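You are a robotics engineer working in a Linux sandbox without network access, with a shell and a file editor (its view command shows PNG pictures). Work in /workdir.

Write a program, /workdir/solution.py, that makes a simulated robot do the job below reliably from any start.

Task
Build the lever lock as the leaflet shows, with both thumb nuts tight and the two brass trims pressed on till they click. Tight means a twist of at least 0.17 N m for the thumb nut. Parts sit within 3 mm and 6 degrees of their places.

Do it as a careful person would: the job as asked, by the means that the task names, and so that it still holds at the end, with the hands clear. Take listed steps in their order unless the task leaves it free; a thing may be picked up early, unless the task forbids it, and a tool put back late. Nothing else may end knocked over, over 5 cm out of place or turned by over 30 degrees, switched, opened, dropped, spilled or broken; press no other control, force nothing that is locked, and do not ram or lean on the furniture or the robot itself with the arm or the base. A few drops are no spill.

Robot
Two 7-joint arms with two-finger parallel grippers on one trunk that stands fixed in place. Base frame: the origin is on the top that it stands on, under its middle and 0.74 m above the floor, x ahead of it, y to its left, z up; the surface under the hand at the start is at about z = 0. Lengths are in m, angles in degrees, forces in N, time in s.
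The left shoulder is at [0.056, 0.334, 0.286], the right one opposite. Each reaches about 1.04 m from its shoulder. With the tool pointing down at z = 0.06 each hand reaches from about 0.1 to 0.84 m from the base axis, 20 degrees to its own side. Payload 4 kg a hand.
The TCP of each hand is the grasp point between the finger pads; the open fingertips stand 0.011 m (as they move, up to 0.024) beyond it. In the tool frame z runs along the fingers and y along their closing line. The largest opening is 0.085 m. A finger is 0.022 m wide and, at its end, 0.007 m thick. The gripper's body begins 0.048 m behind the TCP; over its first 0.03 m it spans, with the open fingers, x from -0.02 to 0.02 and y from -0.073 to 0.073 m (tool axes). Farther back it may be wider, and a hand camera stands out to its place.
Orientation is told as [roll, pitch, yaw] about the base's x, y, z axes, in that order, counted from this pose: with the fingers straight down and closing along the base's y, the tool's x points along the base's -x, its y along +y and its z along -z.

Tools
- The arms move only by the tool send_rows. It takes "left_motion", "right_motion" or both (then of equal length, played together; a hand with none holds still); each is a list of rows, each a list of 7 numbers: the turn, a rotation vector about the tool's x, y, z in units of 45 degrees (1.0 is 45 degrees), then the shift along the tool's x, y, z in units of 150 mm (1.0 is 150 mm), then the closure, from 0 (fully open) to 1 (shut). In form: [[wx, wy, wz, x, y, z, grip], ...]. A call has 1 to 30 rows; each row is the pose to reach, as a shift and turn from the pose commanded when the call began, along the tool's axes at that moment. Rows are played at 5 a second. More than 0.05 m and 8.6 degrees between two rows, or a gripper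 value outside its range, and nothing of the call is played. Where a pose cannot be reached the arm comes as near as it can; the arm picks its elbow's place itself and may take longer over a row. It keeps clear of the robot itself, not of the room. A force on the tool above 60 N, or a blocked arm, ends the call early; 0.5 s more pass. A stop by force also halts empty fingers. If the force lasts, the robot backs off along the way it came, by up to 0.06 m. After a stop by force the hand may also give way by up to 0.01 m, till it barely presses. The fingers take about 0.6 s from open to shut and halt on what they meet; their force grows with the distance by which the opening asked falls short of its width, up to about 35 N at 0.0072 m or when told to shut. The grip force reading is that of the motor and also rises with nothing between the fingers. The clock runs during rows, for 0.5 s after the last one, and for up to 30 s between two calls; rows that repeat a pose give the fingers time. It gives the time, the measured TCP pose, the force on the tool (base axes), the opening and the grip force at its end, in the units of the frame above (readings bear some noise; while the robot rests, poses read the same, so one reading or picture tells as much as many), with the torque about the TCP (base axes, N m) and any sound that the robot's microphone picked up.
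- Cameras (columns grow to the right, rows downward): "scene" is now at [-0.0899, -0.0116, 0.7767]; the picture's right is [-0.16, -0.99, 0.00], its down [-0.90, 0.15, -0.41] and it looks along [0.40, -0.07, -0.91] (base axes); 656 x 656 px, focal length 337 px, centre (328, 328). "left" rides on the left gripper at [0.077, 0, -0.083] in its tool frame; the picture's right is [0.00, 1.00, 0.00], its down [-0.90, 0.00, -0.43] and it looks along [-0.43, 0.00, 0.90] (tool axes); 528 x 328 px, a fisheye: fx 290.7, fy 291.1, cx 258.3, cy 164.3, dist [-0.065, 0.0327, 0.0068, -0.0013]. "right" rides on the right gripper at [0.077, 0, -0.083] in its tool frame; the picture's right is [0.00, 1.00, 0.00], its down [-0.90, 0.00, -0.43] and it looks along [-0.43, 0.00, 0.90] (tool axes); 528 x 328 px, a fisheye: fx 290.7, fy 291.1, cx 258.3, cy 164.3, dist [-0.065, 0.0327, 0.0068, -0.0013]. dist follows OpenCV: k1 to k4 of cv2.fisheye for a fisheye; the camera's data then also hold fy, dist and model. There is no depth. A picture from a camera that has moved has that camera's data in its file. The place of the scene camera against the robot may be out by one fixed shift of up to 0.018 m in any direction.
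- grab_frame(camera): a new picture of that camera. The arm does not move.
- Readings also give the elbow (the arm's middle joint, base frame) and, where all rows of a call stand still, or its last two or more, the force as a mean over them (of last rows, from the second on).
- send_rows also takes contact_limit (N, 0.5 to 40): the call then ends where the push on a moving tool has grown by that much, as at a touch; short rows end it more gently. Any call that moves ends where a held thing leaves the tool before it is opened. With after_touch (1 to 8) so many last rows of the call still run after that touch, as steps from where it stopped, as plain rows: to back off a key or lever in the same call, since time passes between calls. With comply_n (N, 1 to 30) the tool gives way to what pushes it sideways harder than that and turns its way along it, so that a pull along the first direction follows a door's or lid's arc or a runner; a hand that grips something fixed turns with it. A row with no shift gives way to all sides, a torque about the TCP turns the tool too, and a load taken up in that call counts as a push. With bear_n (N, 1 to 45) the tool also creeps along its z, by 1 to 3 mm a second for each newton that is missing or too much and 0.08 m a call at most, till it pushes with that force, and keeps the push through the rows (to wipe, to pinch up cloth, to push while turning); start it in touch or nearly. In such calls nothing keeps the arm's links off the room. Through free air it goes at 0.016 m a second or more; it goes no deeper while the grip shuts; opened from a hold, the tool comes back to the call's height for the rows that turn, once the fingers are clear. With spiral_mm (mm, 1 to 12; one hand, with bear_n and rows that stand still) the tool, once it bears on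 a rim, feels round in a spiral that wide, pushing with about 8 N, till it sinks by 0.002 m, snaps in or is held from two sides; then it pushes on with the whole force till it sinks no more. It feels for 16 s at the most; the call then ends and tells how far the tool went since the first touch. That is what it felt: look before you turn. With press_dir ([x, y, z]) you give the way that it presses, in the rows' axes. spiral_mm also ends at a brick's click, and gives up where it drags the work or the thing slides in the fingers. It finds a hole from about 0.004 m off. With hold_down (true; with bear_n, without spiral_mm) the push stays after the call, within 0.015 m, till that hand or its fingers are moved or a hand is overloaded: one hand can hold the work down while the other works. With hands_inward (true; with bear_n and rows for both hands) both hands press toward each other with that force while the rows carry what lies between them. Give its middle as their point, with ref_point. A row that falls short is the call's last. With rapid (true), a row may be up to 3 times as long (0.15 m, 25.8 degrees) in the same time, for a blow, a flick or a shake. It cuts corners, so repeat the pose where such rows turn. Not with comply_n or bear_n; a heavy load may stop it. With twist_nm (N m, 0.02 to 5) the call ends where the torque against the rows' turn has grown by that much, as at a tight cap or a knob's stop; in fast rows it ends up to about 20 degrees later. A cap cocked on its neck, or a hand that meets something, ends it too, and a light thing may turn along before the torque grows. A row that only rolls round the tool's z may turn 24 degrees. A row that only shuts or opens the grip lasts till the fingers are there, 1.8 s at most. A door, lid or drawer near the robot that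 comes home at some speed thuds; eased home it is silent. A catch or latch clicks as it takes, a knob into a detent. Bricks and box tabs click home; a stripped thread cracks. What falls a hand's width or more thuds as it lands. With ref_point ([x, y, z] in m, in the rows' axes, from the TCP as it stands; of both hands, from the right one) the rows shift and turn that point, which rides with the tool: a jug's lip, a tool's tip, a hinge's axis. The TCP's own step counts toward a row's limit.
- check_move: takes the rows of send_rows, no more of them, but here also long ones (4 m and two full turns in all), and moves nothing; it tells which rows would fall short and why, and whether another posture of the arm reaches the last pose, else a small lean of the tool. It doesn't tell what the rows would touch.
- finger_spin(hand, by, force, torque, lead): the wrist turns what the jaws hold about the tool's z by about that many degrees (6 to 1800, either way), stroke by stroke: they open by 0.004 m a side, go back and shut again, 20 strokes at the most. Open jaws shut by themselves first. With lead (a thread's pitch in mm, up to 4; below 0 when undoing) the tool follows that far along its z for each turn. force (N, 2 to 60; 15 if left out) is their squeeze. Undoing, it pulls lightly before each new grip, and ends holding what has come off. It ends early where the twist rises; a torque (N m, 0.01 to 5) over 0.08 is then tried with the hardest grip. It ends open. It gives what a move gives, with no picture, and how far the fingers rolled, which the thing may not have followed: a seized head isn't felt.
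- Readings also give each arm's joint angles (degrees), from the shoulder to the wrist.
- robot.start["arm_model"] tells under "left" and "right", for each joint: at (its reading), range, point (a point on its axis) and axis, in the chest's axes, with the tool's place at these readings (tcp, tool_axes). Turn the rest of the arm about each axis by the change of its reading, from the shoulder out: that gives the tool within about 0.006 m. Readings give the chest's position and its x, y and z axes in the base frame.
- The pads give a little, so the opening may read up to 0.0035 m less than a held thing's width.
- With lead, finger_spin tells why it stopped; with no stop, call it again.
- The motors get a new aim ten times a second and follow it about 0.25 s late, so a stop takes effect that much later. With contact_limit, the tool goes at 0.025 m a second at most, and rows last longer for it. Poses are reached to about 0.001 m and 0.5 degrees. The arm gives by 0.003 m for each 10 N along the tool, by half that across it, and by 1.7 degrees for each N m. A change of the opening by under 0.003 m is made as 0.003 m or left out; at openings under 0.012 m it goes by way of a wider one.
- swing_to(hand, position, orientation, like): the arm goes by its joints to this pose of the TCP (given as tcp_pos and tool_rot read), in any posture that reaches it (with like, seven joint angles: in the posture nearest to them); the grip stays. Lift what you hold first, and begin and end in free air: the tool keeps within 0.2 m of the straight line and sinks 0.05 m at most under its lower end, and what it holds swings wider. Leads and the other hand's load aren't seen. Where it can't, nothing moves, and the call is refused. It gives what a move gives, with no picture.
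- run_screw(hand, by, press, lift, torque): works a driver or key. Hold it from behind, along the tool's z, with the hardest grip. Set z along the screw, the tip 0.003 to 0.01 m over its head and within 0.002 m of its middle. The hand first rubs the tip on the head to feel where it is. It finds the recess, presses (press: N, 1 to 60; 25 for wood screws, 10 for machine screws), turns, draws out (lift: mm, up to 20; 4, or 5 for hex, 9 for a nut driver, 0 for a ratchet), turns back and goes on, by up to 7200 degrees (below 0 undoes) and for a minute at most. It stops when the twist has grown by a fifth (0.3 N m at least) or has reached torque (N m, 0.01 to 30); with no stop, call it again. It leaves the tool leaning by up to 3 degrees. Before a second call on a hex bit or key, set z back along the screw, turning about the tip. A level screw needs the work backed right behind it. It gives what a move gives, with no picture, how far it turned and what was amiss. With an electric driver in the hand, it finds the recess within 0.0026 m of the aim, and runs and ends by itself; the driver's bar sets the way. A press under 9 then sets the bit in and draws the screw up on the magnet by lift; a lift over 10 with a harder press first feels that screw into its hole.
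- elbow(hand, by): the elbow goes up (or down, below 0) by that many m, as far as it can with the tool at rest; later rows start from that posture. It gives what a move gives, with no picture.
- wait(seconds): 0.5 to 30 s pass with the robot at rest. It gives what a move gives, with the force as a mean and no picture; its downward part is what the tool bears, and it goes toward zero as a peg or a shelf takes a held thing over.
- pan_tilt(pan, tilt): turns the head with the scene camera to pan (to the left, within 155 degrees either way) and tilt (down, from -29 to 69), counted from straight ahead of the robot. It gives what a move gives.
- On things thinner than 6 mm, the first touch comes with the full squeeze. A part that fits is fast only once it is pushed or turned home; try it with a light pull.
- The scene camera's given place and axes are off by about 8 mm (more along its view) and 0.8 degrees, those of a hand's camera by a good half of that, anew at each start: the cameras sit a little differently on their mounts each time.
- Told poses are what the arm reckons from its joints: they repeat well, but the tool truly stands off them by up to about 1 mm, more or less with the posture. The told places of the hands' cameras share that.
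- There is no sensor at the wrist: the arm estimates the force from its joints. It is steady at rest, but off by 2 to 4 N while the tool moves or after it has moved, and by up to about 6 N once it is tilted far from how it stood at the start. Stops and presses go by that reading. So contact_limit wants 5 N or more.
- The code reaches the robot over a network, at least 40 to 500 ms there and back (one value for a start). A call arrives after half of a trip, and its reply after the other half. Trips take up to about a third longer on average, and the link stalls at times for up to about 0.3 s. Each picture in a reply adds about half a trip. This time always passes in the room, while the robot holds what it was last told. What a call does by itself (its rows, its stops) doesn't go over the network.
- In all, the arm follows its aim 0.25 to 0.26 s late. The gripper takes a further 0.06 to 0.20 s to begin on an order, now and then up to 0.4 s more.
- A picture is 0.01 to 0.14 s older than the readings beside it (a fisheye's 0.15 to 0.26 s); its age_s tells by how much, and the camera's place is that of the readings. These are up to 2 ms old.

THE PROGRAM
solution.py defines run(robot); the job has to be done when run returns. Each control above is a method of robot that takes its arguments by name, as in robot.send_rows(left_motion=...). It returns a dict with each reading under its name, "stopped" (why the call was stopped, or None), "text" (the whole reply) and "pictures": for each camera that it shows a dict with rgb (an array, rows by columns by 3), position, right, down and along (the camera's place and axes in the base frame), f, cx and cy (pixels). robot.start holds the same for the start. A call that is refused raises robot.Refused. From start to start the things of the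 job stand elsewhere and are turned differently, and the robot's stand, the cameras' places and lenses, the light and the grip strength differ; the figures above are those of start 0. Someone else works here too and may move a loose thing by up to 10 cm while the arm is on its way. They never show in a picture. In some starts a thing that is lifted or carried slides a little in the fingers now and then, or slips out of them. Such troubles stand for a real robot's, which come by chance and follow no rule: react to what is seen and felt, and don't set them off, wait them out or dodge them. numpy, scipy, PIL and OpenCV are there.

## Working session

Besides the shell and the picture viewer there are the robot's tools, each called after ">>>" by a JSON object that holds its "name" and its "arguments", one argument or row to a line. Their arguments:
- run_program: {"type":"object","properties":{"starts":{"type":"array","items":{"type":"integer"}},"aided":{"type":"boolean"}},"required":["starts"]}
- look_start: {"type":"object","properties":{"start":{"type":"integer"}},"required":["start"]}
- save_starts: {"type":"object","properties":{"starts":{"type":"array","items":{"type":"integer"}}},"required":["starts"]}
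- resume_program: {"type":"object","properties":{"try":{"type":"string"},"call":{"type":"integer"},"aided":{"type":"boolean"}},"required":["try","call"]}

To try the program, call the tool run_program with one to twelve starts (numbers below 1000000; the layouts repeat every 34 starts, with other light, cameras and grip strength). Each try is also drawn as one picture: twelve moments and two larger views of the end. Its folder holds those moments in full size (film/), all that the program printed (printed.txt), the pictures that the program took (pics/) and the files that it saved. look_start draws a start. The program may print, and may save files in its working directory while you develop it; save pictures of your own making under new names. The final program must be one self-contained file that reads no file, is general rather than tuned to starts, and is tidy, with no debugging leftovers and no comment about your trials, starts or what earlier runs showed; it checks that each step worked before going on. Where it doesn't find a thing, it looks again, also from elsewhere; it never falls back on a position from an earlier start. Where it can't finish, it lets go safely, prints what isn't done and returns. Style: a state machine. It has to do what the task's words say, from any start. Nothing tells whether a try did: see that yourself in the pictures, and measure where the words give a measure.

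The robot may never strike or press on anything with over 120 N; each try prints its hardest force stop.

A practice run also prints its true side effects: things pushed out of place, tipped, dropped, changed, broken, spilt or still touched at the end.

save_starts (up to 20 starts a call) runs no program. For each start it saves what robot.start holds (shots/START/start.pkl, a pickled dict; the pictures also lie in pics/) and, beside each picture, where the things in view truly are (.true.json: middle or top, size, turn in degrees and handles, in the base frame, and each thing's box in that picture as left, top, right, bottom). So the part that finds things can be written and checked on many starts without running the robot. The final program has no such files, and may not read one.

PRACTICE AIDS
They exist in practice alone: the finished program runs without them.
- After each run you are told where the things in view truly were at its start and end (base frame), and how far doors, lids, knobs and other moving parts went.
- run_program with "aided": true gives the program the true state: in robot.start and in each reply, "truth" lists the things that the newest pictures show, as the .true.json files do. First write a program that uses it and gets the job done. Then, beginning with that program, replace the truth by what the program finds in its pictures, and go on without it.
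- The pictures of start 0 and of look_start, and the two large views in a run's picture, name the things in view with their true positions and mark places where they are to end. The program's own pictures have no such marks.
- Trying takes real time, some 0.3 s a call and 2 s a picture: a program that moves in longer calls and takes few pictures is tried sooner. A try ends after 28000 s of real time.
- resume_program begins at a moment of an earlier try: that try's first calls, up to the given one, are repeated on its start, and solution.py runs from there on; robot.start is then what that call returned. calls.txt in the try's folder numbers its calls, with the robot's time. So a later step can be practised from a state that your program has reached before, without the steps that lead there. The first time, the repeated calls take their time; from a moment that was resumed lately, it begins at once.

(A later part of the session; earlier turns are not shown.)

```bash
cd /workdir && cat src/40_finding.py
```

```text
# ----------------------------------------------------------------------------------------------
# Finding things in pictures
# ----------------------------------------------------------------------------------------------

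def case_guesses(picture):
    """Poses at which the picture may show the case, the likeliest first."""
    tiles = np.array(list(itertools.product(range(-100, 900, 130), range(-900, 950, 130), [0])), float)
    tiles = tiles[picture.inside(picture.project(tiles), 10)]
    found = [match(picture, CASE_OUTLINE, [planar(*tile, yaw) for yaw in range(0, 180, 6)], 75)[0] for tile in tiles]
    guesses = []
    for _, pose in sorted(found, key=lambda item: -item[0])[:5]:
        for flip in (0, 180):
            near = match(picture, CASE, [pose @ turn(z=flip + yaw) for yaw in (-3, 0, 3)], 12)[0][1]
            near = fit([picture], CASE, near, [10, 10, 3, 0, 0, 10])
            guesses.append((agreement(picture, CASE, near) + 0.15 * paper_behind(picture, near), near))
    return sorted(guesses, key=lambda item: -item[0])


def paper_behind(picture, case):
    """How bright the picture is where the leaflet stands behind a case in this pose, from 0 to 1."""
    x, z = np.meshgrid(np.linspace(-180, 180, 19), np.linspace(10, 150, 8))
    pixels = picture.project(apply(case, np.dstack([x, LEAFLET_FOOT + z * np.tan(LEAFLET_SLOPE), z])))
    return float(np.median(picture.sample(pixels).min(2))) / 255


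def locate(picture, shape, poses, radius, tint=None, others=(), step=10.0, tries=3):
    """The likeliest few poses of a thing that lies within `radius` of one of these, which are `step` degrees apart."""
    found = []
    for score, pose in match(picture, shape, poses, radius, tint)[:tries]:
        if score < 0.45 and len(poses) > 1 and tint is not None:
            break
        middle = apply(pose, shape.points.mean(0))
        about = [planar(*middle, yaw) @ shift(*-middle) @ pose for yaw in np.array([-0.4, -0.2, 0, 0.2, 0.4]) * step]
        pose = match(picture, shape, about, 6, tint)[0][1] if step else pose
        found.append(fit([picture], shape, pose, [2, 2, 0, 0, 0, 3], shift(*middle), others))
    return found


def large_things(picture, shape):
    """Poses at which a large flat thing may lie anywhere in the picture."""
    rough = match(picture.levelled, shape, [planar(*picture.eye[:2], 0, yaw) for yaw in range(0, 360, 5)], 330)
    return [locate(picture, shape, [pose @ turn(z=flip) for flip in (0, 180)], 20, step=8, tries=1)[0] for _, pose in rough[:2]]


def patches(picture, colour):
    """Points on the bench where the picture shows patches of this colour, the clearest first."""
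    thinnest = np.ones([int({"coil": 3, "steel": 7}.get(colour, 4) / picture.grain) + 1] * 2)
    smooth = cv2.GaussianBlur(cv2.morphologyEx(picture.tint(colour), cv2.MORPH_OPEN, thinnest), (0, 0), 3 / picture.grain)
    rows, columns = np.nonzero((smooth == cv2.dilate(smooth, np.ones((5, 5)))) & (smooth > 0.25))
    order = np.argsort(-smooth[rows, columns])
    points, kept = picture.on_plane(np.c_[columns, rows][order].astype(float), 12), np.zeros((0, 3))
    for point in points[length(points - picture.eye) < 480]:
        if np.all(length(kept - point) > 18):
            kept = np.r_[kept, [point]]
    return kept


def likeness(picture, kind, pose, others=()):
    """How well the picture bears out a part in this pose, by its edges and its colour: 0 to 1."""
    shown = picture.shows(apply(pose, kind.shape.points[::4]), others).mean()
    edges = agreement(picture, kind.shape, pose, others)
    if kind in BOARDS:
        top = np.dstack(np.meshgrid(*np.linspace(kind.shape.low, kind.shape.high, 12)[1:-1, :2].T, BOARD))
        red, _, blue = np.moveaxis(picture.sample(picture.project(apply(pose, top))), 2, 0)
        edges *= np.interp(np.mean(red > 1.25 * blue), (0.2, 0.5), (0.5, 1.05))
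    if shown < 0.3 or kind.colour is None or kind is KEY:
        return (1.5 if kind is KEY else 1.3) * edges * min(1.0, 0.2 + shown)
    body, tint = picture.silhouette(kind.shape, pose), picture.tint(kind.colour)
    rim = int(2 * picture.focal[0] / length(pose[:3, 3] - picture.eye)) + 1
    around = cv2.dilate(body, None, iterations=2 * rim) > cv2.dilate(body, None, iterations=rim // 2)
    colour = tint[body > 0].mean() - (0.5 if kind is FOLLOWER else 1) * tint[around].mean()
    return float(colour if kind is SPRING else (edges + colour) / 2) * min(1.0, 0.2 + shown)


def see_case(picture, guess, radius, others=(), shape=CASE):
    """The case's pose in the picture, sought within `radius` of the guess, and how well it fits."""
    if radius:
        yaws = np.arange(-(radius // 6), radius // 6 + 1) * 2
        guess = match(picture, CASE, [guess @ turn(z=yaw) for yaw in yaws], radius)[0][1]
    for spread in ([5, 5, 3, 0.5, 0.5, 3], [2, 2, 1, 0.3, 0.3, 1]):
        guess = fit([picture], shape, guess, spread, others=others)
    return guess, agreement(picture, shape, guess, others)


def see_spindle(picture, pose):
    """How far the knob is turned from this pose, by the outline of its square spindle's tip; and a weight for that."""
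    near, head = (cv2.dilate(picture.silhouette(shape, pose), None, iterations=margin)
                  for shape, margin in ((KNOB_SPINDLE, 4), (KNOB_HEAD, 2)))
    pixels, colours = np.argwhere(near > head)[:, ::-1], picture.image[near > head]
    if not picture.shows(apply(pose, [(0, 0, 0), (0, 0, 3)]), [(KNOB_HEAD, pose)]).all():
        return 0.0, 0.0

    def misfit(values):
        square = apply(pose @ turn(z=values[0]), KNOB_SPINDLE.solids[0][0][0])
        square = np.roll(square, 1 - np.argmin(length(square - picture.eye)), 0)[:3]
        outline = picture.project(np.r_[square[:1] + 10 * pose[:3, 2], square, square[2:] + 10 * pose[:3, 2]]) + values[1:3]
        normals = unit(np.diff(outline, axis=0))[:, ::-1] * (-1, 1)
        outside = (pixels @ normals.T - np.sum(outline[1:] * normals, 1)).max(1)
        terms = np.c_[np.ones(len(pixels)), pixels - outline[2], np.tanh(values[3] - outside)]
        return (colours - terms @ np.linalg.lstsq(terms, colours, rcond=None)[0]).ravel()

    best = min((least_squares(misfit, [yaw, 0, 0, 0], x_scale=[5, 1, 1, 1], loss="soft_l1", f_scale=2, max_nfev=15)
                for yaw in (-30, 0, 30)), key=lambda result: result.cost)
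    doubt = np.abs(best.fun).mean() / np.abs(colours - np.median(colours, 0)).mean()
    return wrap(best.x[0], 90), min(1.5, (0.23 * unit(picture.eye - pose[:3, 3]) @ pose[:3, 2] / doubt) ** 2)


def see_held(picture, kind, held, trust):
    """The pose, in the tool's axes, of a part that was last known to be held in the given one; and how well it fits.

    A pose to which it may have slid must fit better by `trust`. The key shows too little of itself to tell."""
    grip, before = picture.tool @ shift(z=tip_depth(picture.opening) - 5), picture.tool @ held
    guesses = [before] if kind is KEY else [before, *slides(picture, kind.shape, before, grip)]
    fits = [fit([picture], kind.shape, guess, [1, 0.4, 0.7, 0.5, 1, 2], grip) for guess in guesses]
    worths = [likeness(picture, kind, pose) + trust * (rank == 0) for rank, pose in enumerate(fits)]
    note("held", np.array(worths))
    pose = fits[np.argmax(worths)]
    if kind is KNOB:
        pose = pose @ turn(z=yaw_of(inverse(pose) @ before))
    return inverse(picture.tool) @ pose, max(worths)


class Part:
    """A part as it was last seen, from where, and how sure that sighting is."""

    def __init__(self, kind, pose, worth=1.0, eye=None):
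        self.kind, self.pose, self.worth = kind, pose, worth
        self.eye = self.middle + 200 * UP if eye is None else eye

    @property
    def distance(self):
        return length(self.eye - self.middle)

    def seated(self, height):
        """The pose on the same line of sight in which the part rests at this height."""
        ray = self.eye - self.middle
        return shift(*ray * (height - apply(self.pose, self.kind.shape.points)[:, 2].min()) / ray[2]) @ self.pose

    @property
    def middle(self):
        return apply(self.pose, self.kind.middle)

    @property
    def points(self):
        return apply(self.pose, self.kind.shape.points[::3])

    def covers(self, picture, point):
        """Whether the picture shows this part where it would show the point."""
        return Delaunay(picture.project(self.points)).find_simplex(picture.project(point)) >= 0

    def overlaps(self, other):
        if length(self.middle - other.middle) > self.kind.radius + other.kind.radius:
            return False
        if (self.kind in BOARDS and other.kind.colour) or (other.kind in BOARDS and self.kind.colour):
            return False
        return any(np.mean(Delaunay(a.points[:, :2]).find_simplex(b.points[:, :2]) >= 0) > 0.2
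                   for a, b in ((self, other), (other, self)))


class Bench:
    """What is known of the bench: the case with the parts fitted so far, the boards and the loose parts."""

    SURE, DOUBTFUL = 0.55, 0.3

    def __init__(self, case, room):
        self.case, self.room = case, room
        self.fitted, self.loose, self.refuted = [], [], []

    @property
    def wanted(self):
        return BOARDS + [kind for kind, _ in STEPS[len(self.fitted):]]

    def of_kind(self, *kinds):
        return [part for part in self.loose if part.kind in kinds]

    def missing(self):
        """The kinds of which not all parts have been seen for sure."""
        sure = [part.kind for part in self.loose if part.worth > self.SURE]
        return [kind for kind in dict.fromkeys(self.wanted) if sure.count(kind) < self.wanted.count(kind)]

    def lock(self):
        """The case and the fitted parts, as shapes with their poses."""
        return [(CASE, self.case), *((kind.shape, self.case @ place) for kind, place in self.fitted)]

    def assembly(self):
        return Assembly([(CASE, np.eye(4)), *((kind.shape, place) for kind, place in self.fitted)])

    def spots(self):
        """A grid of points over the part of the bench where parts may lie."""
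        spots = apply(self.case, grid(range(-480, 401, 30), range(-330, 391, 30), 8))
        return spots[(self.room.workplace(spots) > 10) & (self.room.robot(spots) > 10)]

    def things(self, without=None):
        """The lock and the loose parts, as shapes with their poses."""
        return self.lock() + [(part.kind.shape, part.pose) for part in self.loose if part is not without]

    def ours(self, points):
        """Which points lie on this kit's share of the bench."""
        x, y, _ = np.moveaxis(apply(self.room.back, points), -1, 0)
        return (x > -500) & (x < 410) & (y > -365) & (self.room.workplace(points) > -5) & (self.room.robot(points) > 0)

    def in_case(self, points):
        return np.all(np.abs(apply(inverse(self.case), points)[..., :2]) < (85, 73), -1)

    def support(self, kind, eye, point):
        """The heights at which a part seen from the eye in line with the point may rest, the likeliest first."""
        for board in self.of_kind(*BOARDS):
            top, shape = 2 * BOARD if board.kind is LEVER_BOARD and kind in LEVERS else BOARD, board.kind.shape
            share = (top + kind.middle[2] - point[2]) / (eye[2] - point[2])
            local = apply(inverse(board.pose), point + (eye - point) * share)
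            inside = min(*(local - shape.low)[:2], *(shape.high - local)[:2])
            if inside > -4:
                return [top] if inside > 4 else [top, 0]
        return [0]

    def share_shown(self, picture, part):
        points = part.points[::5]
        tall = [(other.kind.shape, other.pose) for other in self.of_kind(KNOB) if not other.overlaps(part)]
        return np.mean(picture.shows(points, [(CASE, self.case), *tall]) & self.room.in_sight(picture.eye, points, picture.balls))

    def rate(self, picture, kind, pose):
        part = Part(kind, pose, 0.0, picture.eye)
        if self.ours(part.points).mean() > 0.6 and self.in_case(part.points).mean() < 0.3:
            clear = self.room.in_sight(picture.eye, part.points[::5], picture.balls).mean()
            part.worth = likeness(picture, kind, pose, [(CASE, self.case)]) * (1 + clear) / 2
        return part

    def track(self, picture, part):
        """The part as the picture shows it, if it has hardly moved."""
        kind = part.kind
        if kind is KEY and tilt_of(part.pose) < 20 and self.of_kind(KEY_BOARD):
            pose = self.of_kind(KEY_BOARD)[0].pose @ KEY_STAND
            return self.rate(picture, KEY, fit([picture], KEY.shape, pose, [0.5, 0.5, 0, 0, 0, 1]))
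        pose = locate(picture, kind.shape, [part.pose], 6, picture.tint(kind.colour), [(CASE, self.case)], step=8 if kind.radius > 30 else 20)[0]
        return self.rate(picture, kind, pose)

    def recognise(self, picture, kind, point):
        """The part of this kind that best explains the patch at the point."""
        found = [Part(kind, np.eye(4), 0.0)]
        for height, (rank, rest) in itertools.product(self.support(kind, picture.eye, point), enumerate(kind.rests)):
            turns = kind.turns if abs(rest[2, 2]) > 0.99 else 1
            yaws = np.arange(0, 360 / turns, 15 if kind.radius < 25 else 10) if turns < ROUND else [0]
            middle = picture.on_plane(picture.project(point), height + apply(rest, kind.middle)[2])
            poses = [planar(*middle[:2], height, yaw) @ rest for yaw in yaws]
            for pose in locate(picture, kind.shape, poses, kind.radius, picture.tint(kind.colour), [(CASE, self.case)],
                               step=12 * (turns < ROUND), tries=2):
                found.append(self.rate(picture, kind, pose))
                found[-1].worth -= 0.05 * (rank > 0)
        return max(found, key=lambda part: part.worth)

    def search(self, picture, kinds):
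        """Adds the parts of these kinds that the picture shows in places not yet accounted for."""
        for kind in kinds:
            if kind.colour is None:
                self.add([self.rate(picture, kind, pose) for pose in large_things(picture, kind.shape)])
        if KEY in kinds and self.of_kind(KEY_BOARD):
            self.add([self.track(picture, Part(KEY, KEY_STAND))])
        for colour in COLOURS:
            if any(kind.colour == colour and kind is not KEY for kind in kinds):
                alike = [kind for kind in dict.fromkeys(self.wanted) if kind.colour == colour and kind is not KEY]
                points = patches(picture, colour)
                points = points[self.ours(points) & ~self.in_case(points) & picture.shows(points, [(CASE, self.case)])]
                for point in points[self.room.in_sight(picture.eye, points, picture.balls)][:12]:
                    sure = [part for part in self.loose if part.worth > self.SURE and part.kind not in BOARDS]
                    if not any(part.covers(picture, point) for part in sure):
                        self.add([self.recognise(picture, kind, point) for kind in alike])

    def add(self, sightings):
        """Keeps the surest sightings that do not overlap, as many of each kind as are wanted."""
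        sightings, self.loose = self.loose + sightings, []
        for part in sorted(sightings, key=lambda part: -part.worth):
            room = self.wanted.count(part.kind) > len(self.of_kind(part.kind))
            refuted = any(old.kind is part.kind and length(old.middle - part.middle) < 15 for old in self.refuted)
            least = self.SURE if refuted else self.DOUBTFUL
            if room and part.worth > least and not any(part.overlaps(other) for other in self.loose):
                self.loose.append(part)

    def refute(self, part):
        """Forgets a part that is not where it was thought to be."""
        self.loose = [other for other in self.loose if other is not part]
        self.refuted.append(part)

    def observe(self, picture, settled=None):
        """Checks the known parts that the picture shows, but for the settled one, and looks for the missing ones."""
        for part in sorted(self.loose, key=lambda part: part.kind not in BOARDS):
            distance = length(part.middle - picture.eye)
            if part is not settled and distance < max(part.distance, 260) and self.share_shown(picture, part) > 0.85:
                now = self.track(picture, part)
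                if now.worth > min(part.worth, self.SURE) and now.distance < part.distance + 40:
                    part.pose, part.worth, part.eye = now.pose, now.worth, now.eye
                elif now.worth < self.DOUBTFUL + 0.1:
                    part.worth = min(part.worth, self.DOUBTFUL + 0.01)
        sought = []
        while kinds := [kind for kind in self.missing() if kind not in sought]:
            self.search(picture, kinds)
            sought += kinds
        for part in self.loose:
            heights = self.support(part.kind, part.eye, part.middle)
            if part.kind.colour and part is not settled and all(length(part.seated(z) - part.pose).max() > 1 for z in heights):
                part.pose = part.seated(heights[0])
```

```bash
cd /workdir && cat src/50_limb.py
```

```text
# ----------------------------------------------------------------------------------------------
# The arms' kinematics, and routes that keep clear of the workplace and the robot
# ----------------------------------------------------------------------------------------------

class Trouble(Exception):
    """A step did not go as planned."""


class NoWay(Trouble):
    """No safe motion was found; nothing has been touched."""


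class Slipped(Trouble):
    """The part is no longer between the fingers."""


class Stuck(Exception):
    """The job cannot be finished."""


def tool_at(point, yaw, lean=0.0):
    """A tool pose that points down; a positive lean tips the wrist toward the hand's camera."""
    return planar(*point, yaw) @ turn(y=-lean) @ DOWN


def between(start, end, share):
    pose = start @ turn(*rotation_vector(inverse(start) @ end) * share)
    pose[:3, 3] = start[:3, 3] + (end[:3, 3] - start[:3, 3]) * share
    return pose


def zyz(rotation, flipped):
    """Three angles about z, y and z again; `flipped` picks the set whose middle angle is negative."""
    r, sign = rotation, -1 if flipped else 1
    return np.degrees([np.arctan2(sign * r[1, 2], sign * r[0, 2]), sign * np.arccos(np.clip(r[2, 2], -1, 1)),
                       np.arctan2(sign * r[2, 1], -sign * r[2, 0])])


class Limb:
    """One arm's joints, from the model that the robot tells."""

    def __init__(self, model, chest):
        self.points, self.axes = (np.array(model["point"]) + chest) * 1000, unit(np.array(model["axis"]))
        self.at, self.limit = np.array(model["at"]), np.array(model["range"])[:, 1]
        self.tool = shift(*(np.array(model["tcp"]) + chest) * 1000)
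        self.tool[:3, :3] = Rotation.from_matrix(np.array(model["tool_axes"]).T).as_matrix()
        sign = -np.sign(self.axes[0, 2])
        self.signs = np.array([-sign, 1, sign, 1, sign, 1, sign])
        self.shoulder = np.r_[self.points[0, :2], self.points[1, 2]]
        self.upper = abs((self.points[3] - self.points[1]) @ self.axes[2])
        self.fore = abs((self.points[5] - self.points[3]) @ self.axes[4])
        self.hand = abs((self.tool[:3, 3] - self.points[5]) @ self.axes[6])

    def frames(self, joints):
        """Each joint's point and axis, and the tool's pose."""
        motion, points, axes = np.eye(4), [], []
        for point, axis, angle in zip(self.points, self.axes, joints - self.at):
            points.append(apply(motion, point))
            axes.append(motion[:3, :3] @ axis)
            step = turn(*axis * angle)
            step[:3, 3] = point - step[:3, :3] @ point
            motion = motion @ step
        return np.array(points), np.array(axes), motion @ self.tool

    def bearing(self, point):
        return float(np.degrees(np.arctan2(*(point[:2] - self.shoulder[:2])[::-1])))

    def bend(self, tool):
        """The elbow's angle for this tool pose; 0 or 180 where it is out of reach."""
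        span = length(tool[:3, 3] - self.hand * tool[:3, 2] - self.shoulder)
        cosine = (span ** 2 - self.upper ** 2 - self.fore ** 2) / (2 * self.upper * self.fore)
        return float(np.degrees(np.arccos(np.clip(cosine, -1, 1))))

    def sketch(self, tool, swivel=0.0, flipped=False):
        """Rough joint angles for the pose, with the elbow swung aside by `swivel` from straight up."""
        bend = self.bend(tool)
        way = unit(tool[:3, 3] - self.hand * tool[:3, 2] - self.shoulder)
        up = turn(*way * swivel)[:3, :3] @ unit(UP - way * way[2])
        rise = np.arctan2(self.fore * np.sin(np.radians(bend)), self.upper + self.fore * np.cos(np.radians(bend)))
        z, y = np.cos(rise) * way + np.sin(rise) * up, np.cross(up, way)
        upper = np.c_[np.cross(y, z), y, z]
        shoulder = min(zyz(upper, False), zyz(upper, True), key=lambda angles: abs(angles[2]))
        wrist = zyz((upper @ turn(y=bend)[:3, :3]).T @ (tool @ turn(z=180))[:3, :3], flipped)
        return np.r_[shoulder, bend, wrist] * self.signs

    def solve(self, joints, tool):
        """The joint angles next to the given ones that reach the pose."""
        for _ in range(3):
            points, axes, now = self.frames(joints)
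            slopes = np.r_[np.radians(np.cross(axes, now[:3, 3] - points)).T, 5 * axes.T]
            error = np.r_[tool[:3, 3] - now[:3, 3], 5 * rotation_vector(tool @ inverse(now))]
            joints = joints + slopes.T @ np.linalg.solve(slopes @ slopes.T + 0.01 * np.eye(6), error)
        return joints

    def within(self, joints):
        return bool(np.all(np.abs(joints) <= self.limit - 1) and joints[3] >= 10)

    def easy(self, joints):
        """Whether the posture keeps away from the joints' ends and from a straight elbow or wrist."""
        within = np.all(np.abs(joints) <= self.limit - (10, 5, 10, 2.5, 10, 5, 12))
        return bool(within and joints[3] >= 22 and abs(joints[5]) >= 14)


# Balls (x, y, z, radius) round the hand, in the tool's axes; the last five stand for the wide open fingers.
HAND_BALLS = np.array([(0, 0, -260, 48), (0, 0, -210, 45), (0, 0, -160, 43), (0, 0, -115, 42),
                       (58, 22, -155, 30), (58, -22, -155, 30), (80, 0, -100, 22), (-42, 0, -102, 26),
                       (0, 50, -75, 26), (0, -50, -75, 26), (0, 48, -15, 30), (0, -48, -15, 30), (0, 0, 0, 26)])
TRAVEL_HEIGHT, CARRY_HEIGHT = 110, 30
LEAFLET_FOOT, LEAFLET_SLOPE, LEAFLET_TOP, WALL = 242, np.radians(30), 262, 440


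def hand_balls(tool, load=NO_LOAD):
    balls = np.r_[HAND_BALLS, load]
    return np.c_[apply(tool, balls[:, :3]), balls[:, 3]]


def arm_balls(limb, joints, load=NO_LOAD):
    """Balls round the upper arm (the first seven), the forearm (the next five), the hand and its load."""
    points, _, tool = limb.frames(joints)
    return np.r_[np.c_[np.linspace(points[1], points[3], 7), np.full(7, 58)],
                 np.c_[np.linspace(points[3], points[5], 6)[1:], np.full(5, 54)], hand_balls(tool, load)]


def ball_gap(first, second):
    return float((cdist(first[:, :3], second[:, :3]) - first[:, 3:] - second[:, 3]).min())


def raised(tool, load=NO_LOAD, height=TRAVEL_HEIGHT + 4):
    """The pose straight above this one from which hand and load pass over all that lies on the bench."""
    balls = hand_balls(tool, load)
    return shift(z=max(0.0, height - (balls[:, 2] - balls[:, 3]).min())) @ tool


def corner(*gaps):
    """The distance from a corner, given the distances from its faces."""
    return length(np.maximum(np.stack(gaps, -1), 0)) + np.minimum(np.max(gaps, 0), 0)


class Room:
    """What stands round the case (wall, leaflets, the neighbours' kits) and the robot's fixed parts."""

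    def __init__(self, case, limbs):
        self.back = inverse(case)
        self.posts = [((0, 0), 24, 900), ((0, 0), 49, 45), ((0, 0), 36, 100), *((limb.shoulder[:2], 50, 335) for limb in limbs)]

    def workplace(self, points):
        """Each point's distance from the workplace's fixed things."""
        x, y, z = np.moveaxis(apply(self.back, points), -1, 0)
        before = (LEAFLET_FOOT - y) * np.cos(LEAFLET_SLOPE) + z * np.sin(LEAFLET_SLOPE)
        beside = np.min([np.abs(x - 2) - 218, 425 - x, x + 620], 0)
        leaflets = corner(np.maximum(before, z - LEAFLET_TOP), beside)
        return np.min([WALL - y, leaflets, corner(410 - x, z - 50), corner(x + 560, z - 130)], 0)

    def robot(self, points):
        """Each point's distance from the arms' feet and from the trunk with its plate and leaning mast."""
        x, y, z = np.moveaxis(points, -1, 0)
        plate = corner(np.abs(x + 19) - 92, np.abs(y) - 27, np.abs(z - 100) - 7)
        mast = corner(np.hypot(x + 0.28 * (z - 106), y) - 22, 100 - z)
        return np.min([plate, mast, *(corner(length(points[..., :2] - place) - radius, z - top)
                                      for place, radius, top in self.posts)], 0)

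    def clearance(self, points):
        """The least distance of these points from the room and the robot's fixed parts as they rise."""
        points = points + np.array([0, 50, 100])[:, None, None] * UP
        return min(self.workplace(points).min(), self.robot(points).min() - 3)

    def in_sight(self, eye, points, balls):
        """Which points are hidden from the eye neither by the room nor by the robot."""
        rays = np.linspace(points, eye, 30)[1:-5]
        gaps = [self.robot(rays), self.workplace(rays), *(length(rays - ball[:3]) - ball[3] for ball in balls)]
        return np.min(gaps, (0, 1)) > 0

    def gap(self, balls):
        """An arm's least distance from the room, the robot's fixed parts and itself."""
        centres, radii = balls[:, :3], balls[:, 3]
        return min((self.workplace(centres) - radii).min(), (self.robot(centres[3:]) - radii[3:]).min(),
                   ball_gap(balls[:5], balls[12:]))

    def stance(self, limb, tools, roomy=False):
        """Postures along the tool poses, taken one after the other; None if there are no easy, clear ones.

        If `roomy`, there must be space to spare, even for wide open fingers."""
        gap, balls = (20, slice(None)) if roomy else (4, slice(-5))
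        for flipped, swivel in itertools.product((False, True), (0, 12, -12, 25, -25, 40, -40)):
            if not all(limb.easy(limb.sketch(tool, swivel, flipped)) for tool in (tools[-1], tools[0])):
                continue
            path = [limb.solve(limb.sketch(tools[0], swivel, flipped), tools[0])]
            for start, end in zip(tools, tools[1:]):
                path += [limb.solve(path[-1], between(start, end, 0.5))]
                path += [limb.solve(path[-1], end)]
            if all(limb.easy(joints) and self.gap(arm_balls(limb, joints)[balls]) >= gap for joints in path):
                return path
        return None

    def route(self, limb, start, goal, load=NO_LOAD, other=None, effort=2500):
        """Postures to swing through from start to goal, and the balls swept; None if there is no way."""
        def gap(joints):
            balls = arm_balls(limb, joints, load)
            return min(self.gap(balls), np.inf if other is None else ball_gap(balls, other) - 20,
                       (balls[:, 2] - balls[:, 3]).min() - TRAVEL_HEIGHT + 20)

        def leg(a, b):
            return np.linspace(a, b, int(np.abs(b - a).max() / 5) + 3)

        def clear(a, b, least=10):
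            return all(gap(joints) >= min(least, *(ends + length(joints - [start, goal]) / 4)) for joints in leg(a, b)[::-1])

        ends = np.array([gap(start), gap(goal)]) - 2
        plain = (way for way in self._detours(limb, start, goal, (200, 340, 480)) if all(clear(*ab, 15) for ab in zip(way, way[1:])))
        way = next(plain, None) or self._explore(limb, start, goal, clear, effort)
        if way is None:
            return None
        return ([joints for ab in zip(way, way[1:]) for joints in self._hops(limb, *ab)],
                np.concatenate([arm_balls(limb, joints, load) for ab in zip(way, way[1:]) for joints in leg(*ab)]))

    @staticmethod
    def _explore(limb, start, goal, clear, effort):
        """A way of clear legs, found by growing a tree of postures from each end; None if the trees do not meet."""
        random, trees = np.random.default_rng(), ([[start]], [[goal]])
        for count in range(effort):
            point = limb.shoulder + apply(turn(z=random.uniform(0, 360)), random.uniform((80, 0, -130), (480, 0, 280)))
            aim = limb.sketch(tool_at(point, *random.uniform((0, -30), (360, 30))), random.uniform(-50, 50), count % 5 == 0)
            branch = min(trees[count % 2], key=lambda branch: length(branch[-1] - aim))
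            step = branch[-1] + (aim - branch[-1]) * min(1, random.uniform(15, 90) / length(aim - branch[-1]))
            if limb.within(step) and clear(branch[-1], step):
                trees[count % 2].append([*branch, step])
                rest = min(trees[1 - count % 2], key=lambda branch: length(branch[-1] - step))
                if clear(rest[-1], step):
                    left, way = [*branch, step, *rest[::-1]][::-1 if count % 2 else 1], [start]
                    while len(left) > 1:
                        left = left[next((k for k in range(len(left) - 1, 1, -1) if clear(left[0], left[k])), 1):]
                        way.append(left[0])
                    return way
        return None

    def skim(self, limb, start, goal, load, points, relief):
        """Postures a short way apart that take these points of hand and load just over the relief, from above the
        start to above the goal, and the balls swept; None if there is no such way."""
        def gap(joints):
            return min(self.gap(arm_balls(limb, joints, load)[:-len(load) - 5]),
                       8 + self.clearance(apply(limb.frames(joints)[2], points[::9])))

        ends = [gap(joints) - 2 for joints in (start, goal)]
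        steepest = max(180 - tilt_of(limb.frames(joints)[2]) for joints in (start, goal)) + 12
        for way in self._detours(limb, start, goal, (90,)):
            legs = [np.linspace(a, b, 4 * int(self._stride(limb, a, b) / 45 + 1) + 1)[1:] for a, b in zip(way, way[1:])]
            path = np.concatenate([[start], *legs])
            tools = np.array([limb.frames(joints)[2] for joints in path])
            if max(180 - tilt_of(tool) for tool in tools) > steepest:
                continue
            swept = points @ tools[:, :3, :3].transpose(0, 2, 1) + tools[:, None, :3, 3]
            heights = tools[:, 2, 3] + np.maximum(CARRY_HEIGHT - swept[..., 2].min(1), 10 - relief.headroom(swept, 12))
            stops = [limb.solve(path[k], shift(z=heights[max(k - 4, 0):k + 5].max() - tools[k, 2, 3]) @ tools[k])
                     for k in range(0, len(path), 4)]
            if all(limb.within(joints) and gap(joints) >= min(15, *np.add(ends, length(joints - [stops[0], stops[-1]]) / 3))
                   for joints in stops):
                return stops, np.concatenate([arm_balls(limb, joints, load) for joints in stops])
        return None

    @staticmethod
    def _stride(limb, start, goal):
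        """About how many mm the hand and its load travel in a swing."""
        tools = [limb.frames(joints)[2] for joints in np.linspace(start, goal, 5)]
        return sum(apart(a, b) @ (1, 1.3) for a, b in zip(tools, tools[1:]))

    @staticmethod
    def tucked(limb, joints, radius, height):
        """The posture with the hand upright at this radius and height, facing the way that these joints do."""
        bearing = np.radians(limb.bearing(limb.frames(joints)[0][5]))
        point = [*limb.shoulder[:2] + radius * np.array([np.cos(bearing), np.sin(bearing)]), height]
        return np.r_[limb.sketch(tool_at(point, 0))[:6], joints[6]]

    def _detours(self, limb, start, goal, heights):
        """Sequences of postures from start to goal, the shortest first."""
        ways = [[start, goal]]
        radii = [length(limb.frames(joints)[0][5, :2] - limb.shoulder[:2]) for joints in (start, goal)]
        for radius, height in itertools.product((None, 420, 300, 220, 170, 130), heights):
            a, b = (self.tucked(limb, joints, radius or min(own, 620), height) for joints, own in zip((start, goal), radii))
            ways += [start, (a + b) / 2, goal], [start, a, goal], [start, b, goal], [start, a, b, goal]
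        return sorted((way for way in ways if all(map(limb.within, way[1:-1]))),
                      key=lambda way: np.abs(np.diff(way, axis=0)).max(1).sum())

    def _hops(self, limb, start, goal):
        """Splits a swing until the tool keeps near the straight line and hardly tilts in each part."""
        middle = (start + goal) / 2
        a, b, c = (limb.frames(joints)[2][:3, 3] for joints in (start, middle, goal))
        if length(b - (a + c) / 2) < 120 and b[2] > min(a[2], c[2]) - 25:
            return [goal]
        return self._hops(limb, start, middle) + self._hops(limb, middle, goal)
```

```bash
cd /workdir && cat src/60_arm.py src/65_views.py
```

```text
# ----------------------------------------------------------------------------------------------
# The robot's controls
# ----------------------------------------------------------------------------------------------

class Arm:
    def __init__(self, cell, side):
        self.cell, self.side = cell, side
        self.limb = Limb(cell.reading["arm_model"][side], np.array(cell.reading["chest position"]))
        self.aim, self.asked_opening = self.tool, WIDE
        self.mount, self.frames = CAMERA_MOUNT, []
        self.load, self.gripped = NO_LOAD, None
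        self.lens = self.picture(cell.reading["pictures"][side])

    def read(self, name):
        return np.array(self.cell.reading[f"{self.side}_{name}"], float)

    @property
    def tool(self):
        pose = shift(*self.read("tcp_pos") * 1000)
        pose[:3, :3] = Rotation.from_euler("xyz", self.read("tool_rot"), degrees=True).as_matrix()
        return pose @ DOWN

    @property
    def opening(self):
        return float(self.read("width")) * 1000

    @property
    def joints(self):
        return self.read("joint angles")

    @property
    def twist(self):
        """The torque round the upright on the hand, in N m: the mean of its reading and of what the arm's give tells."""
        return (self.read("wrist_torque")[2] + yaw_of(self.tool @ inverse(self.aim)) / 1.7) / 2

    @property
    def balls(self):
        return arm_balls(self.limb, self.joints, self.load)

    def play(self, poses, opening=None, **options):
        """Plays one row for each pose, with one opening or one for each; tells why the call was stopped, if it was."""
        openings = np.broadcast_to(self.asked_opening if opening is None else opening, len(poses))
        self.asked_opening = float(openings[-1])
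        steps = [inverse(self.aim) @ pose for pose in poses]
        rows = np.c_[[rotation_vector(step) / 45 for step in steps], [step[:3, 3] / 150 for step in steps],
                     np.clip(1 - openings / WIDE, 0, 1)].tolist()
        reply = self.cell.call("send_rows", **{f"{self.side}_motion": rows}, **options)
        astray = length(self.tool[:3, 3] - poses[-1][:3, 3]) > 15
        if reply["stopped"] and "row's line" in reply["stopped"]:
            way = poses[-1][:3, 3] - self.aim[:3, 3]
            self.aim = between(self.aim, poses[-1], (self.tool[:3, 3] - self.aim[:3, 3]) @ way / (way @ way + 1e-9))
        else:
            self.aim = self.tool if reply["stopped"] or astray else poses[-1]
        self.check_grip(reply)
        return reply["stopped"]

    def check_grip(self, reply):
        if self.gripped and ("left the tool" in (reply["stopped"] or "") or self.opening < self.gripped - 3.5):
            self.load, self.gripped = NO_LOAD, None
            raise Slipped(f"it slipped out of the {self.side} hand")

    def move(self, target, opening=None, step=45.0, rest=0, **options):
        """Goes straight to the target, `step` mm a row."""
        start, change = self.aim, inverse(self.aim) @ target
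        count = int(max(length(change[:3, 3]) / step, length(rotation_vector(change)) / 8)) + 1
        poses = [between(start, target, (row + 1) / count) for row in range(count)] + [target] * rest
        for first in range(0, len(poses), 30):
            stopped = self.play(poses[first:first + 30], opening, **options)
            if stopped:
                return stopped
        return None

    def feel(self, target, step=1.2):
        """Goes gently toward the target, until something stops it twice."""
        for _ in range(2):
            if not self.move(target, step=step, contact_limit=6) or length(self.aim[:3, 3] - target[:3, 3]) < 1.5:
                return

    def open(self, opening=WIDE):
        self.load, self.gripped = NO_LOAD, None
        if opening != self.asked_opening:
            self.play([self.aim] * 3, opening)

    def close_on(self, width):
        """Shuts the fingers; tells whether they met something of this width."""
        self.play([self.aim] * 3, 0)
        return self.holds(width)

    def holds(self, width):
        return abs(self.opening - width + 0.5) < 2.5

    def swing(self, joints, tool=None):
        tool = self.limb.frames(joints)[2] if tool is None else tool
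        angles = Rotation.from_matrix((tool @ DOWN)[:3, :3]).as_euler("xyz", degrees=True)
        reply = self.cell.call("swing_to", hand=self.side, position=(tool[:3, 3] / 1000).tolist(),
                               orientation=angles.tolist(), like=joints.tolist())
        self.aim = self.tool if reply["stopped"] else tool
        self.check_grip(reply)
        if reply["stopped"]:
            raise Trouble(f"the {self.side} arm was stopped on its way: {reply['stopped']}")

    def rise(self):
        above = raised(self.aim, self.load)
        if above[2, 3] > self.aim[2, 3] + 3:
            self.move(above, step=25)

    def picture(self, frame):
        """The frame as a picture from this hand; the first ones with open fingers also place the camera."""
        if self.opening > WIDE - 0.6 and len(self.frames) < 8:
            mount, worth = measure_mount([*self.frames, frame], self.mount if self.frames else None)
            if worth > 0.62:
                self.mount, self.frames = mount, [*self.frames, frame]
        picture = Picture(frame, self.side, self.tool, self.opening)
        picture.pose = self.tool @ self.mount
        return picture

    def look(self):
        time.sleep(0.3)
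        picture = self.picture(self.cell.call("grab_frame", camera=self.side)["pictures"][self.side])
        picture.balls = np.r_[self.balls[:12], self.cell.other(self).balls]
        return picture


class Cell:
    """The robot with both arms, in its room."""

    def __init__(self, robot):
        self.robot, self.reading = robot, robot.start
        self.arms = [Arm(self, side) for side in ("left", "right")]
        self.room, self.sounds = None, []

    def call(self, name, **arguments):
        try:
            reply = getattr(self.robot, name)(**arguments)
        except self.robot.Refused as refusal:
            raise NoWay(f"{name} was refused: {refusal}") from None
        if "left_tcp_pos" in reply:
            self.reading = reply
        self.sounds += [line[6:].strip() for line in reply["text"].splitlines() if line.startswith("heard:")]
        return reply

    def other(self, arm):
        return self.arms[arm is self.arms[0]]

    def travel(self, arm, tools, roomy=False):
        """Takes the hand to the first pose, in a posture from which it can go straight on to the others."""
        path = self.room.stance(arm.limb, tools, roomy)
        if path is None:
            raise NoWay(f"the {arm.side} hand does not reach there")
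        arm.rise()
        route = self.room.route(arm.limb, arm.joints, path[0], arm.load)
        if route is None:
            raise NoWay(f"the {arm.side} hand finds no way there")
        stops, swept = route
        self.make_way(self.other(arm), np.concatenate([swept, *(arm_balls(arm.limb, joints) for joints in path)]))
        for joints in stops[:-1]:
            arm.swing(joints)
        arm.swing(stops[-1], tools[0])

    def passes(self, arm, tool):
        """Whether the arm can go straight to this pose from where it is, clear of the room and the other arm."""
        joints = arm.joints
        for share in np.linspace(0.2, 1, 5):
            joints = arm.limb.solve(joints, between(arm.aim, tool, share))
            balls = arm_balls(arm.limb, joints, arm.load)
            if not arm.limb.easy(joints) or min(self.room.gap(balls), ball_gap(balls, self.other(arm).balls) - 15) < 8:
                return False
        return True

    def bring(self, arm, tools, points, things):
        """Like `travel`, for a hand whose load, with these points, is to stay low over the things on the bench."""
        path = self.room.stance(arm.limb, tools)
        ends = np.array([arm.aim[:3, 3], tools[0][:3, 3]])
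        relief = Relief(ends.mean(0), things, length(ends[1] - ends[0]) / 2 + 350)
        route = path and self.room.skim(arm.limb, arm.joints, path[0], arm.load, points, relief)
        if not route:
            note("high carry")
            return self.travel(arm, [raised(tools[0], arm.load), *tools])
        stops, swept = route
        self.make_way(self.other(arm), np.concatenate([swept, *(arm_balls(arm.limb, joints) for joints in path)]))
        arm.move(shift(z=max(0, arm.limb.frames(stops[0])[2][2, 3] - arm.aim[2, 3])) @ arm.aim, step=8)
        for joints in stops[1:]:
            arm.swing(joints)

    def make_way(self, arm, swept):
        """Parks the arm clear of the swept balls, if it is among them."""
        enough = min(35, ball_gap(arm.balls[:1], swept) - 8)
        if ball_gap(arm.balls, swept) > enough:
            return
        arm.rise()
        spots = []
        for bearing, radius, height in itertools.product(range(-160, 161, 16), (130, 200, 300, 420, 560), (340, 480)):
            joints = self.room.tucked(arm.limb, np.r_[bearing, 20, 0, 90, 0, 70, arm.joints[6]], radius, height)
            balls = arm_balls(arm.limb, joints, arm.load)
            gap = ball_gap(balls, swept)
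            if gap > enough and self.room.gap(balls) > 20 and arm.limb.within(joints):
                behind = any(self.room.gap(arm_balls(arm.limb, share)) < 0 for share in np.linspace(joints, [0, *joints[1:]], 12))
                spots.append((np.abs(joints - arm.joints).max() - 0.4 * min(gap, 250) + 150 * behind, joints))
        spots = [joints for _, joints in sorted(spots, key=lambda spot: spot[0])]
        for joints, effort in (*zip(spots[:20], itertools.repeat(0)), *zip(spots[:9:4], itertools.repeat(1000))):
            route = self.room.route(arm.limb, arm.joints, joints, arm.load, self.other(arm).balls, effort)
            if route:
                for stop in route[0]:
                    arm.swing(stop)
                return
        raise NoWay(f"the {arm.side} arm cannot make way")

    def stand_back(self, point):
        """Takes each arm away from the point and from the other arm, as far as that can be done."""
        for arm in self.arms:
            with contextlib.suppress(NoWay):
                self.make_way(arm, np.r_[[[*point, 200]], self.other(arm).balls[4:] + (0, 0, 0, 60)])


# ----------------------------------------------------------------------------------------------
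# Choosing views of the bench
# ----------------------------------------------------------------------------------------------

class Lookout:
    def __init__(self, cell):
        self.cell, self.clear, self.sight = cell, {}, None
        for arm in cell.arms:
            lens = arm.lens
            hidden = np.max([lens.silhouette(*finger) for finger in lens.fingers], 0)
            self.clear[arm] = cv2.erode(1 - hidden, np.ones((25, 25), np.uint8), borderValue=0).astype(bool)

    def framed(self, arm, tool, spots):
        """Which spots lie near enough, well inside the picture and beside the fingers."""
        local, clear = apply(inverse(tool @ arm.mount), spots), self.clear[arm]
        pixels = np.clip(arm.lens.pixels(local).astype(int), 0, np.array(clear.shape[::-1]) - 1)
        return clear[pixels[:, 1], pixels[:, 0]] & (length(local) < self.sight)

    def shown(self, arm, tool, joints, spots):
        """Which of those are hidden neither by the robot nor by a leaflet."""
        shown = self.framed(arm, tool, spots)
        balls = np.r_[arm_balls(arm.limb, joints)[:12], self.cell.other(arm).balls]
        shown[shown] = self.cell.room.in_sight((tool @ arm.mount)[:3, 3], spots[shown], balls)
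        return shown

    def views(self, spots, height, avoid=()):
        """Arms and tool poses that show the most spots for the least travel, best first."""
        cells = np.unique(np.round(spots[:, :2] / 90), axis=0) * 90
        options = []
        for arm, place, yaw, lean in itertools.product(self.cell.arms, cells, range(0, 360, 30), (-15, 10)):
            ahead = 77 - (height + 83) * np.tan(np.radians(15 + lean))
            tool = tool_at(apply(planar(*place, height, yaw), [ahead, 0, 0]), yaw, lean)
            joints = arm.limb.sketch(tool)
            eye = (tool @ arm.mount)[:3, 3]
            if 22 < joints[3] < 142 and all(length(eye - other) > 70 for other in avoid):
                cost = 1 + np.abs(joints - arm.joints).max() / 120 + 0.2 * (lean > 0)
                options.append((-self.framed(arm, tool, spots).sum() / cost, len(options), cost, arm, tool))
        heapq.heapify(options)
        while options and options[0][0] < 0:
            _, index, cost, arm, tool = heapq.heappop(options)
            if cost is None:
                yield arm, tool
                continue
            path = self.cell.room.stance(arm.limb, [tool], roomy=True)
            if path:
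                crowded = ball_gap(arm_balls(arm.limb, path[0]), self.cell.other(arm).balls) < 35
                count = (self.framed(arm, tool, spots) if crowded else self.shown(arm, tool, path[0], spots)).sum()
                heapq.heappush(options, (-count / (cost + crowded), index, None, arm, tool))

    def look(self, spots, height, avoid=(), sight=450):
        """Takes the best picture of the spots from within `sight` of them; gives it with the spots that it shows."""
        self.sight = sight
        for arm, tool in itertools.islice(self.views(spots, height, avoid), 12):
            try:
                self.cell.travel(arm, [tool], roomy=True)
            except NoWay:
                continue
            arm.open()
            return arm.look(), self.shown(arm, arm.tool, arm.joints, spots)
        raise NoWay("no camera gets a view of that place")
```

```bash
cd /workdir && cat src/70_planning.py
```

```text
# ----------------------------------------------------------------------------------------------
# Choosing how to hold a part so that it can be both taken and put in its place
# ----------------------------------------------------------------------------------------------

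# Ways to hold a part, as arrays: the tool's poses in the part's axes, the part's widths and the costs.
Holds = collections.namedtuple("Holds", "tools widths costs")
Stand = collections.namedtuple("Stand", "cost tool opening pose")
Plan = collections.namedtuple("Plan", "cost part arm held width take put final")

LEANS = [0, *(sign * lean for lean in (5, 10, 15, 20, *range(28, 180, 8)) for sign in (1, -1))]
STEEPEST = 60.5
STROKE, POKE = 96, 13


def holds_from(rows):
    return Holds(*map(np.array, zip(*rows)))


@functools.cache
def holds_of(kind):
    """All ways to hold the part; those that have less of it between the pads cost more."""
    rows = []
    for grip, side, lean in itertools.product(kind.grips, (-90, 90)[:1 + kind.turns % 2], LEANS):
        tool = tool_at(grip.point, grip.yaw + side, lean)
        for (rank, share), across in itertools.product(enumerate((1, 0.78, 0.57, 0.42, 0.25)), (0, 4, -4, 7.5, -7.5)):
            if grip.depth * share > 2:
                rows.append((tool @ shift(across, 0, grip.depth * share - tip_depth(grip.width)), grip.width,
                             grip.cost + 0.6 * rank + abs(across) / 5 + 4 * (kind is KNOB and lean < -10)))
    return holds_from(rows)


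def load_of(kind, held):
    """Balls round a part that is held in this pose of the tool's axes."""
    box = np.array(list(itertools.product(*np.linspace(kind.shape.points.min(0), kind.shape.points.max(0), 3).T)))
    return np.c_[apply(held, box), np.full(len(box), 4)]


def strokes(nut, tool):
    """The poses between which the tool turns to run the nut down."""
    return [about(nut, share * STROKE) @ tool for share in (-0.5, 0, 0.5)]


class Site:
    """A pose at which a part is to be taken or put, among the things round it.

    At its `seat` in the lock a steep slant costs more, and a nut needs room for the hand's strokes.
    Only the holds with the indices `among` are thought of. In a tight spot the fingers may come down `askew`,
    opened wider, and turn the part by that angle as they shut."""

    def __init__(self, room, kind, pose, things, holds, seat=False, among=slice(None), askew=0):
        self.room, self.kind, self.holds, self.seat = room, kind, holds, seat
        self.around, self.own = (Relief(apply(pose, kind.middle), some) for some in (things, [(kind.shape, pose)]))
        self.wider, pose = round(26 * np.tan(np.radians(abs(askew)))), about(pose @ shift(*kind.middle), askew) @ pose
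        self.poses, self.known, self.unreached = pose @ np.array(kind.twins), {}, set()
        slants = np.full((len(holds.costs), len(self.poses)), np.inf)
        if not askew or self.around.headroom(apply(pose, 0.8 * kind.shape.points + 0.2 * kind.middle)) > 0:
            slants[among] = self._slants(self.poses @ holds.tools[among, None], holds.widths[among, None] + self.wider)
        self.costs = slants / 12 + (np.maximum(slants - 20, 0) / 6 if seat else 0) + np.sqrt(abs(askew)) / 2
        self.floors = self.costs.min(1)
        self.fingers = functools.cache(self._fingers)

    def _slants(self, tools, widths):
        """How much each of these tool poses slants; infinite where it is plainly of no use."""
        slants = np.degrees(np.arccos(np.clip(-tools[..., 2, 2], -1, 1)))
        usable = (slants <= STEEPEST) & (np.abs(tools[..., 2, 1]) < 0.55)
        for width in np.unique(widths):
            some = usable & (widths == width)
            points = hand_corners(width + 1.5) @ tools[some][:, :3, :3].transpose(0, 2, 1) + tools[some][:, None, :3, 3]
            usable[some] = np.minimum(self.around.headroom(points), self.own.headroom(points)) > 0
        return np.where(usable, slants, np.inf)

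    def _fingers(self, hold, twin):
        """The cost of the cramped room that the fingers have here, and how far to open them; None if they have none."""
        tool, width = self.poses[twin] @ self.holds.tools[hold], self.holds.widths[hold] + self.wider
        if self.own.headroom(apply(tool, hand_points(width + 1.5))) < 0:
            return None
        for cost, spare, margin in ((0, 10, 3), (0.3, 6, 2.5), (0.8, 4.5, 1.5), (1.6, 4, 0.5), (3, 3, 0), (6, 1, 0)):
            points = apply(tool, hand_points(width - self.wider, width + spare))
            if self.around.headroom(points, margin) > 0.4 and self.own.headroom(points[-2 * len(FINGER_BODY.points):]) > 0:
                if self.room.clearance(points[::7]) > margin:
                    return cost, max(width + max(spare, 3), 12.5)
        return None

    def reached(self, arm, stand):
        """Whether the arm can come down to this stand."""
        tool = stand.tool
        attitude = arm.side, *np.round(tool[:3, :3] * 20).ravel()
        if attitude not in self.unreached:
            turns = strokes(stand.pose, tool) if self.seat and self.kind is NUT else []
            if self.room.stance(arm.limb, [raised(tool, load_of(self.kind, inverse(tool) @ stand.pose)), tool, *turns]):
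                return True
        self.unreached.add(attitude)
        return False

    def stand(self, arm, hold):
        """The best way for this arm to stand here with the hold of this index; None if there is none."""
        if (arm.side, hold) not in self.known:
            options = []
            for twin in np.flatnonzero(np.isfinite(self.costs[hold])):
                tool = self.poses[twin] @ self.holds.tools[hold]
                bend = arm.limb.bend(tool)
                room = self.fingers(hold, twin) if 22 < bend < 146 else None
                if room:
                    roll = abs(arm.limb.sketch(tool)[6])
                    ease = max(0, 45 - bend) / 15 + max(0, bend - 135) / 10 + roll / 400 + max(0, roll - 150) / 20
                    ease += max(0, 280 - length(tool[:2, 3] - arm.limb.shoulder[:2] * (1, -1))) / 100
                    options.append(Stand(room[0] + ease + self.costs[hold, twin], tool, room[1], self.poses[twin]))
            options.sort(key=lambda option: option.cost)
            self.known[arm.side, hold] = next((option for option in options if self.reached(arm, option)), None)
        return self.known[arm.side, hold]

    def handy(self, arms):
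        """Indices of the best holds that can be used here, one for each arm and attitude of the tool."""
        found = {}
        for hold in np.argsort(self.holds.costs + self.floors)[:np.isfinite(self.floors).sum()]:
            for arm in arms:
                attitude = arm.side, *np.round(self.holds.tools[hold, :3, :3], 2).ravel()
                if len(found.setdefault(attitude, [])) < 8 and self.stand(arm, hold):
                    found[attitude].append(hold)
        return np.unique([hold for holds in found.values() for hold in holds]).astype(int)


def best_plan(arms, part, here, there, limit=np.inf):
    """The cheapest way under the limit for one arm to bring the part from one site to the other, or None."""
    best, holds = None, here.holds
    floors = holds.costs + here.floors + there.floors
    for hold in np.argsort(floors):
        if floors[hold] >= limit:
            break
        for arm in arms:
            put = there.stand(arm, hold)
            take = put and here.stand(arm, hold)
            if take and holds.costs[hold] + take.cost + put.cost < limit:
                limit = holds.costs[hold] + take.cost + put.cost
                best = Plan(limit, part, arm, inverse(holds.tools[hold]), holds.widths[hold], take, put, there.seat)
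    return best


class Planner:
    def __init__(self, bench):
        self.bench = bench

    def site(self, part, pose, holds=None, **options):
        return Site(self.bench.room, part.kind, pose, self.bench.things(part), holds or holds_of(part.kind), **options)

    def free_spots(self, part):
        """Places on the bench where the part can be set down, those with most room and nearest the case first."""
        spots = apply(self.bench.case, grid(range(-400, 341, 30), range(-280, 181, 30), 0))
        things = [apply(self.bench.case, CASE.points[::5]), *(other.points for other in self.bench.loose if other is not part)]
        room = self.bench.room
        gaps = np.min([cdist(spots[:, :2], np.concatenate(things)[:, :2]).min(1), room.workplace(spots),
                       room.robot(spots + 100 * UP) - 40], 0) - part.kind.radius
        covered = np.any([Delaunay(points[:, :2]).find_simplex(spots[:, :2]) >= 0 for points in things], 0)
        costs = length(spots - self.bench.case[:3, 3]) - 5 * np.minimum(gaps, 50)
        kept = np.zeros((0, 3))
        for index in np.argsort(costs):
            if gaps[index] > 12 and not covered[index] and np.all(length(kept - spots[index]) > 80):
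                kept = np.r_[kept, spots[index, None]]
        return kept

    def stops(self, part, spot):
        """The poses in which the part can rest at this spot."""
        return [planar(*spot, yaw) @ rest for rest in part.kind.rests
                for yaw in range(0, 360 // (part.kind.turns if abs(rest[2, 2]) > 0.99 else 1), 45)]

    def plan(self, arms, parts, goal):
        """How to bring one of the parts to the goal, or else to a stop on the way; None if there is no way."""
        there = self.site(parts[0], goal, seat=True)
        best = self._cheapest(arms, [(part, self.site(part, part.pose)) for part in parts], there)
        if not best or best.take.opening < best.width + 3.5:
            skews = [(part, self.site(part, part.pose, askew=askew)) for askew in (12, -12, 24, -24, 36, -36)
                     for part in parts if part.kind.turns < ROUND or 10 < tilt_of(part.pose) < 170]
            best = self._cheapest(arms, skews, there, best)
        return best

    def _cheapest(self, arms, heres, there, best=None):
        for part, here in heres:
            best = best_plan(arms, part, here, there, best.cost if best else np.inf) or best
        if best and (best.cost < 10 or len(heres) > 2):
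            return best
        puts, limit = there.handy(arms), best.cost - 3 if best else np.inf
        for part, here in heres:
            takes = here.handy(arms)
            for count, spot in enumerate(self.free_spots(part)[:8] if len(takes) and len(puts) else []):
                if best and count > 2 - len(heres):
                    break
                for stop in self.stops(part, spot):
                    second = best_plan(arms, part, self.site(part, stop, among=puts), there, limit)
                    first = second and best_plan(arms, part, here, self.site(part, stop, among=takes), limit - second.cost)
                    if first:
                        best, limit = first, first.cost + second.cost - 1
        return best

    def stand(self, plan, pose, seat=False):
        """The stand for the plan's arm and hold with the part in this pose; None if there is none."""
        holds = holds_from([(inverse(plan.held), plan.width, 0)])
        return self.site(plan.part, pose, holds, seat=seat).stand(plan.arm, 0)

    def way_down(self, plan):
        """The plan changed so that it sets the held part down on the bench; None if that cannot be done."""
        for lift, spot in itertools.product((0, 4, 10), self.free_spots(plan.part)[:8]):
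            stands = [self.stand(plan, shift(z=lift) @ stop) for stop in self.stops(plan.part, spot)]
            if any(stands):
                return plan._replace(put=min(filter(None, stands), key=lambda stand: stand.cost), final=False)
        return None

    def pokes(self, arms, part):
        """Arms and tool poses that have both fingertips on a fitted part, beside its hole; the best first."""
        top = *part.kind.middle[:2], part.kind.shape.high[2] + 1
        holds = holds_from([(tool_at(top, yaw, lean) @ shift(-11 * np.sign(lean), 0, -tip_depth(POKE)), POKE, 0)
                            for yaw in range(0, 360 // part.kind.turns, 30) for lean in LEANS[:11]])
        site = Site(self.bench.room, part.kind, part.pose, self.bench.things(), holds)
        options = [(stand.cost + rank, arm, stand.tool) for rank, arm in enumerate(arms)
                   for hold in range(len(holds.costs)) if (stand := site.stand(arm, hold))]
        if not options:
            raise NoWay("no hand gets there to press")
        return [option[1:] for option in sorted(options, key=lambda option: option[0])]
```

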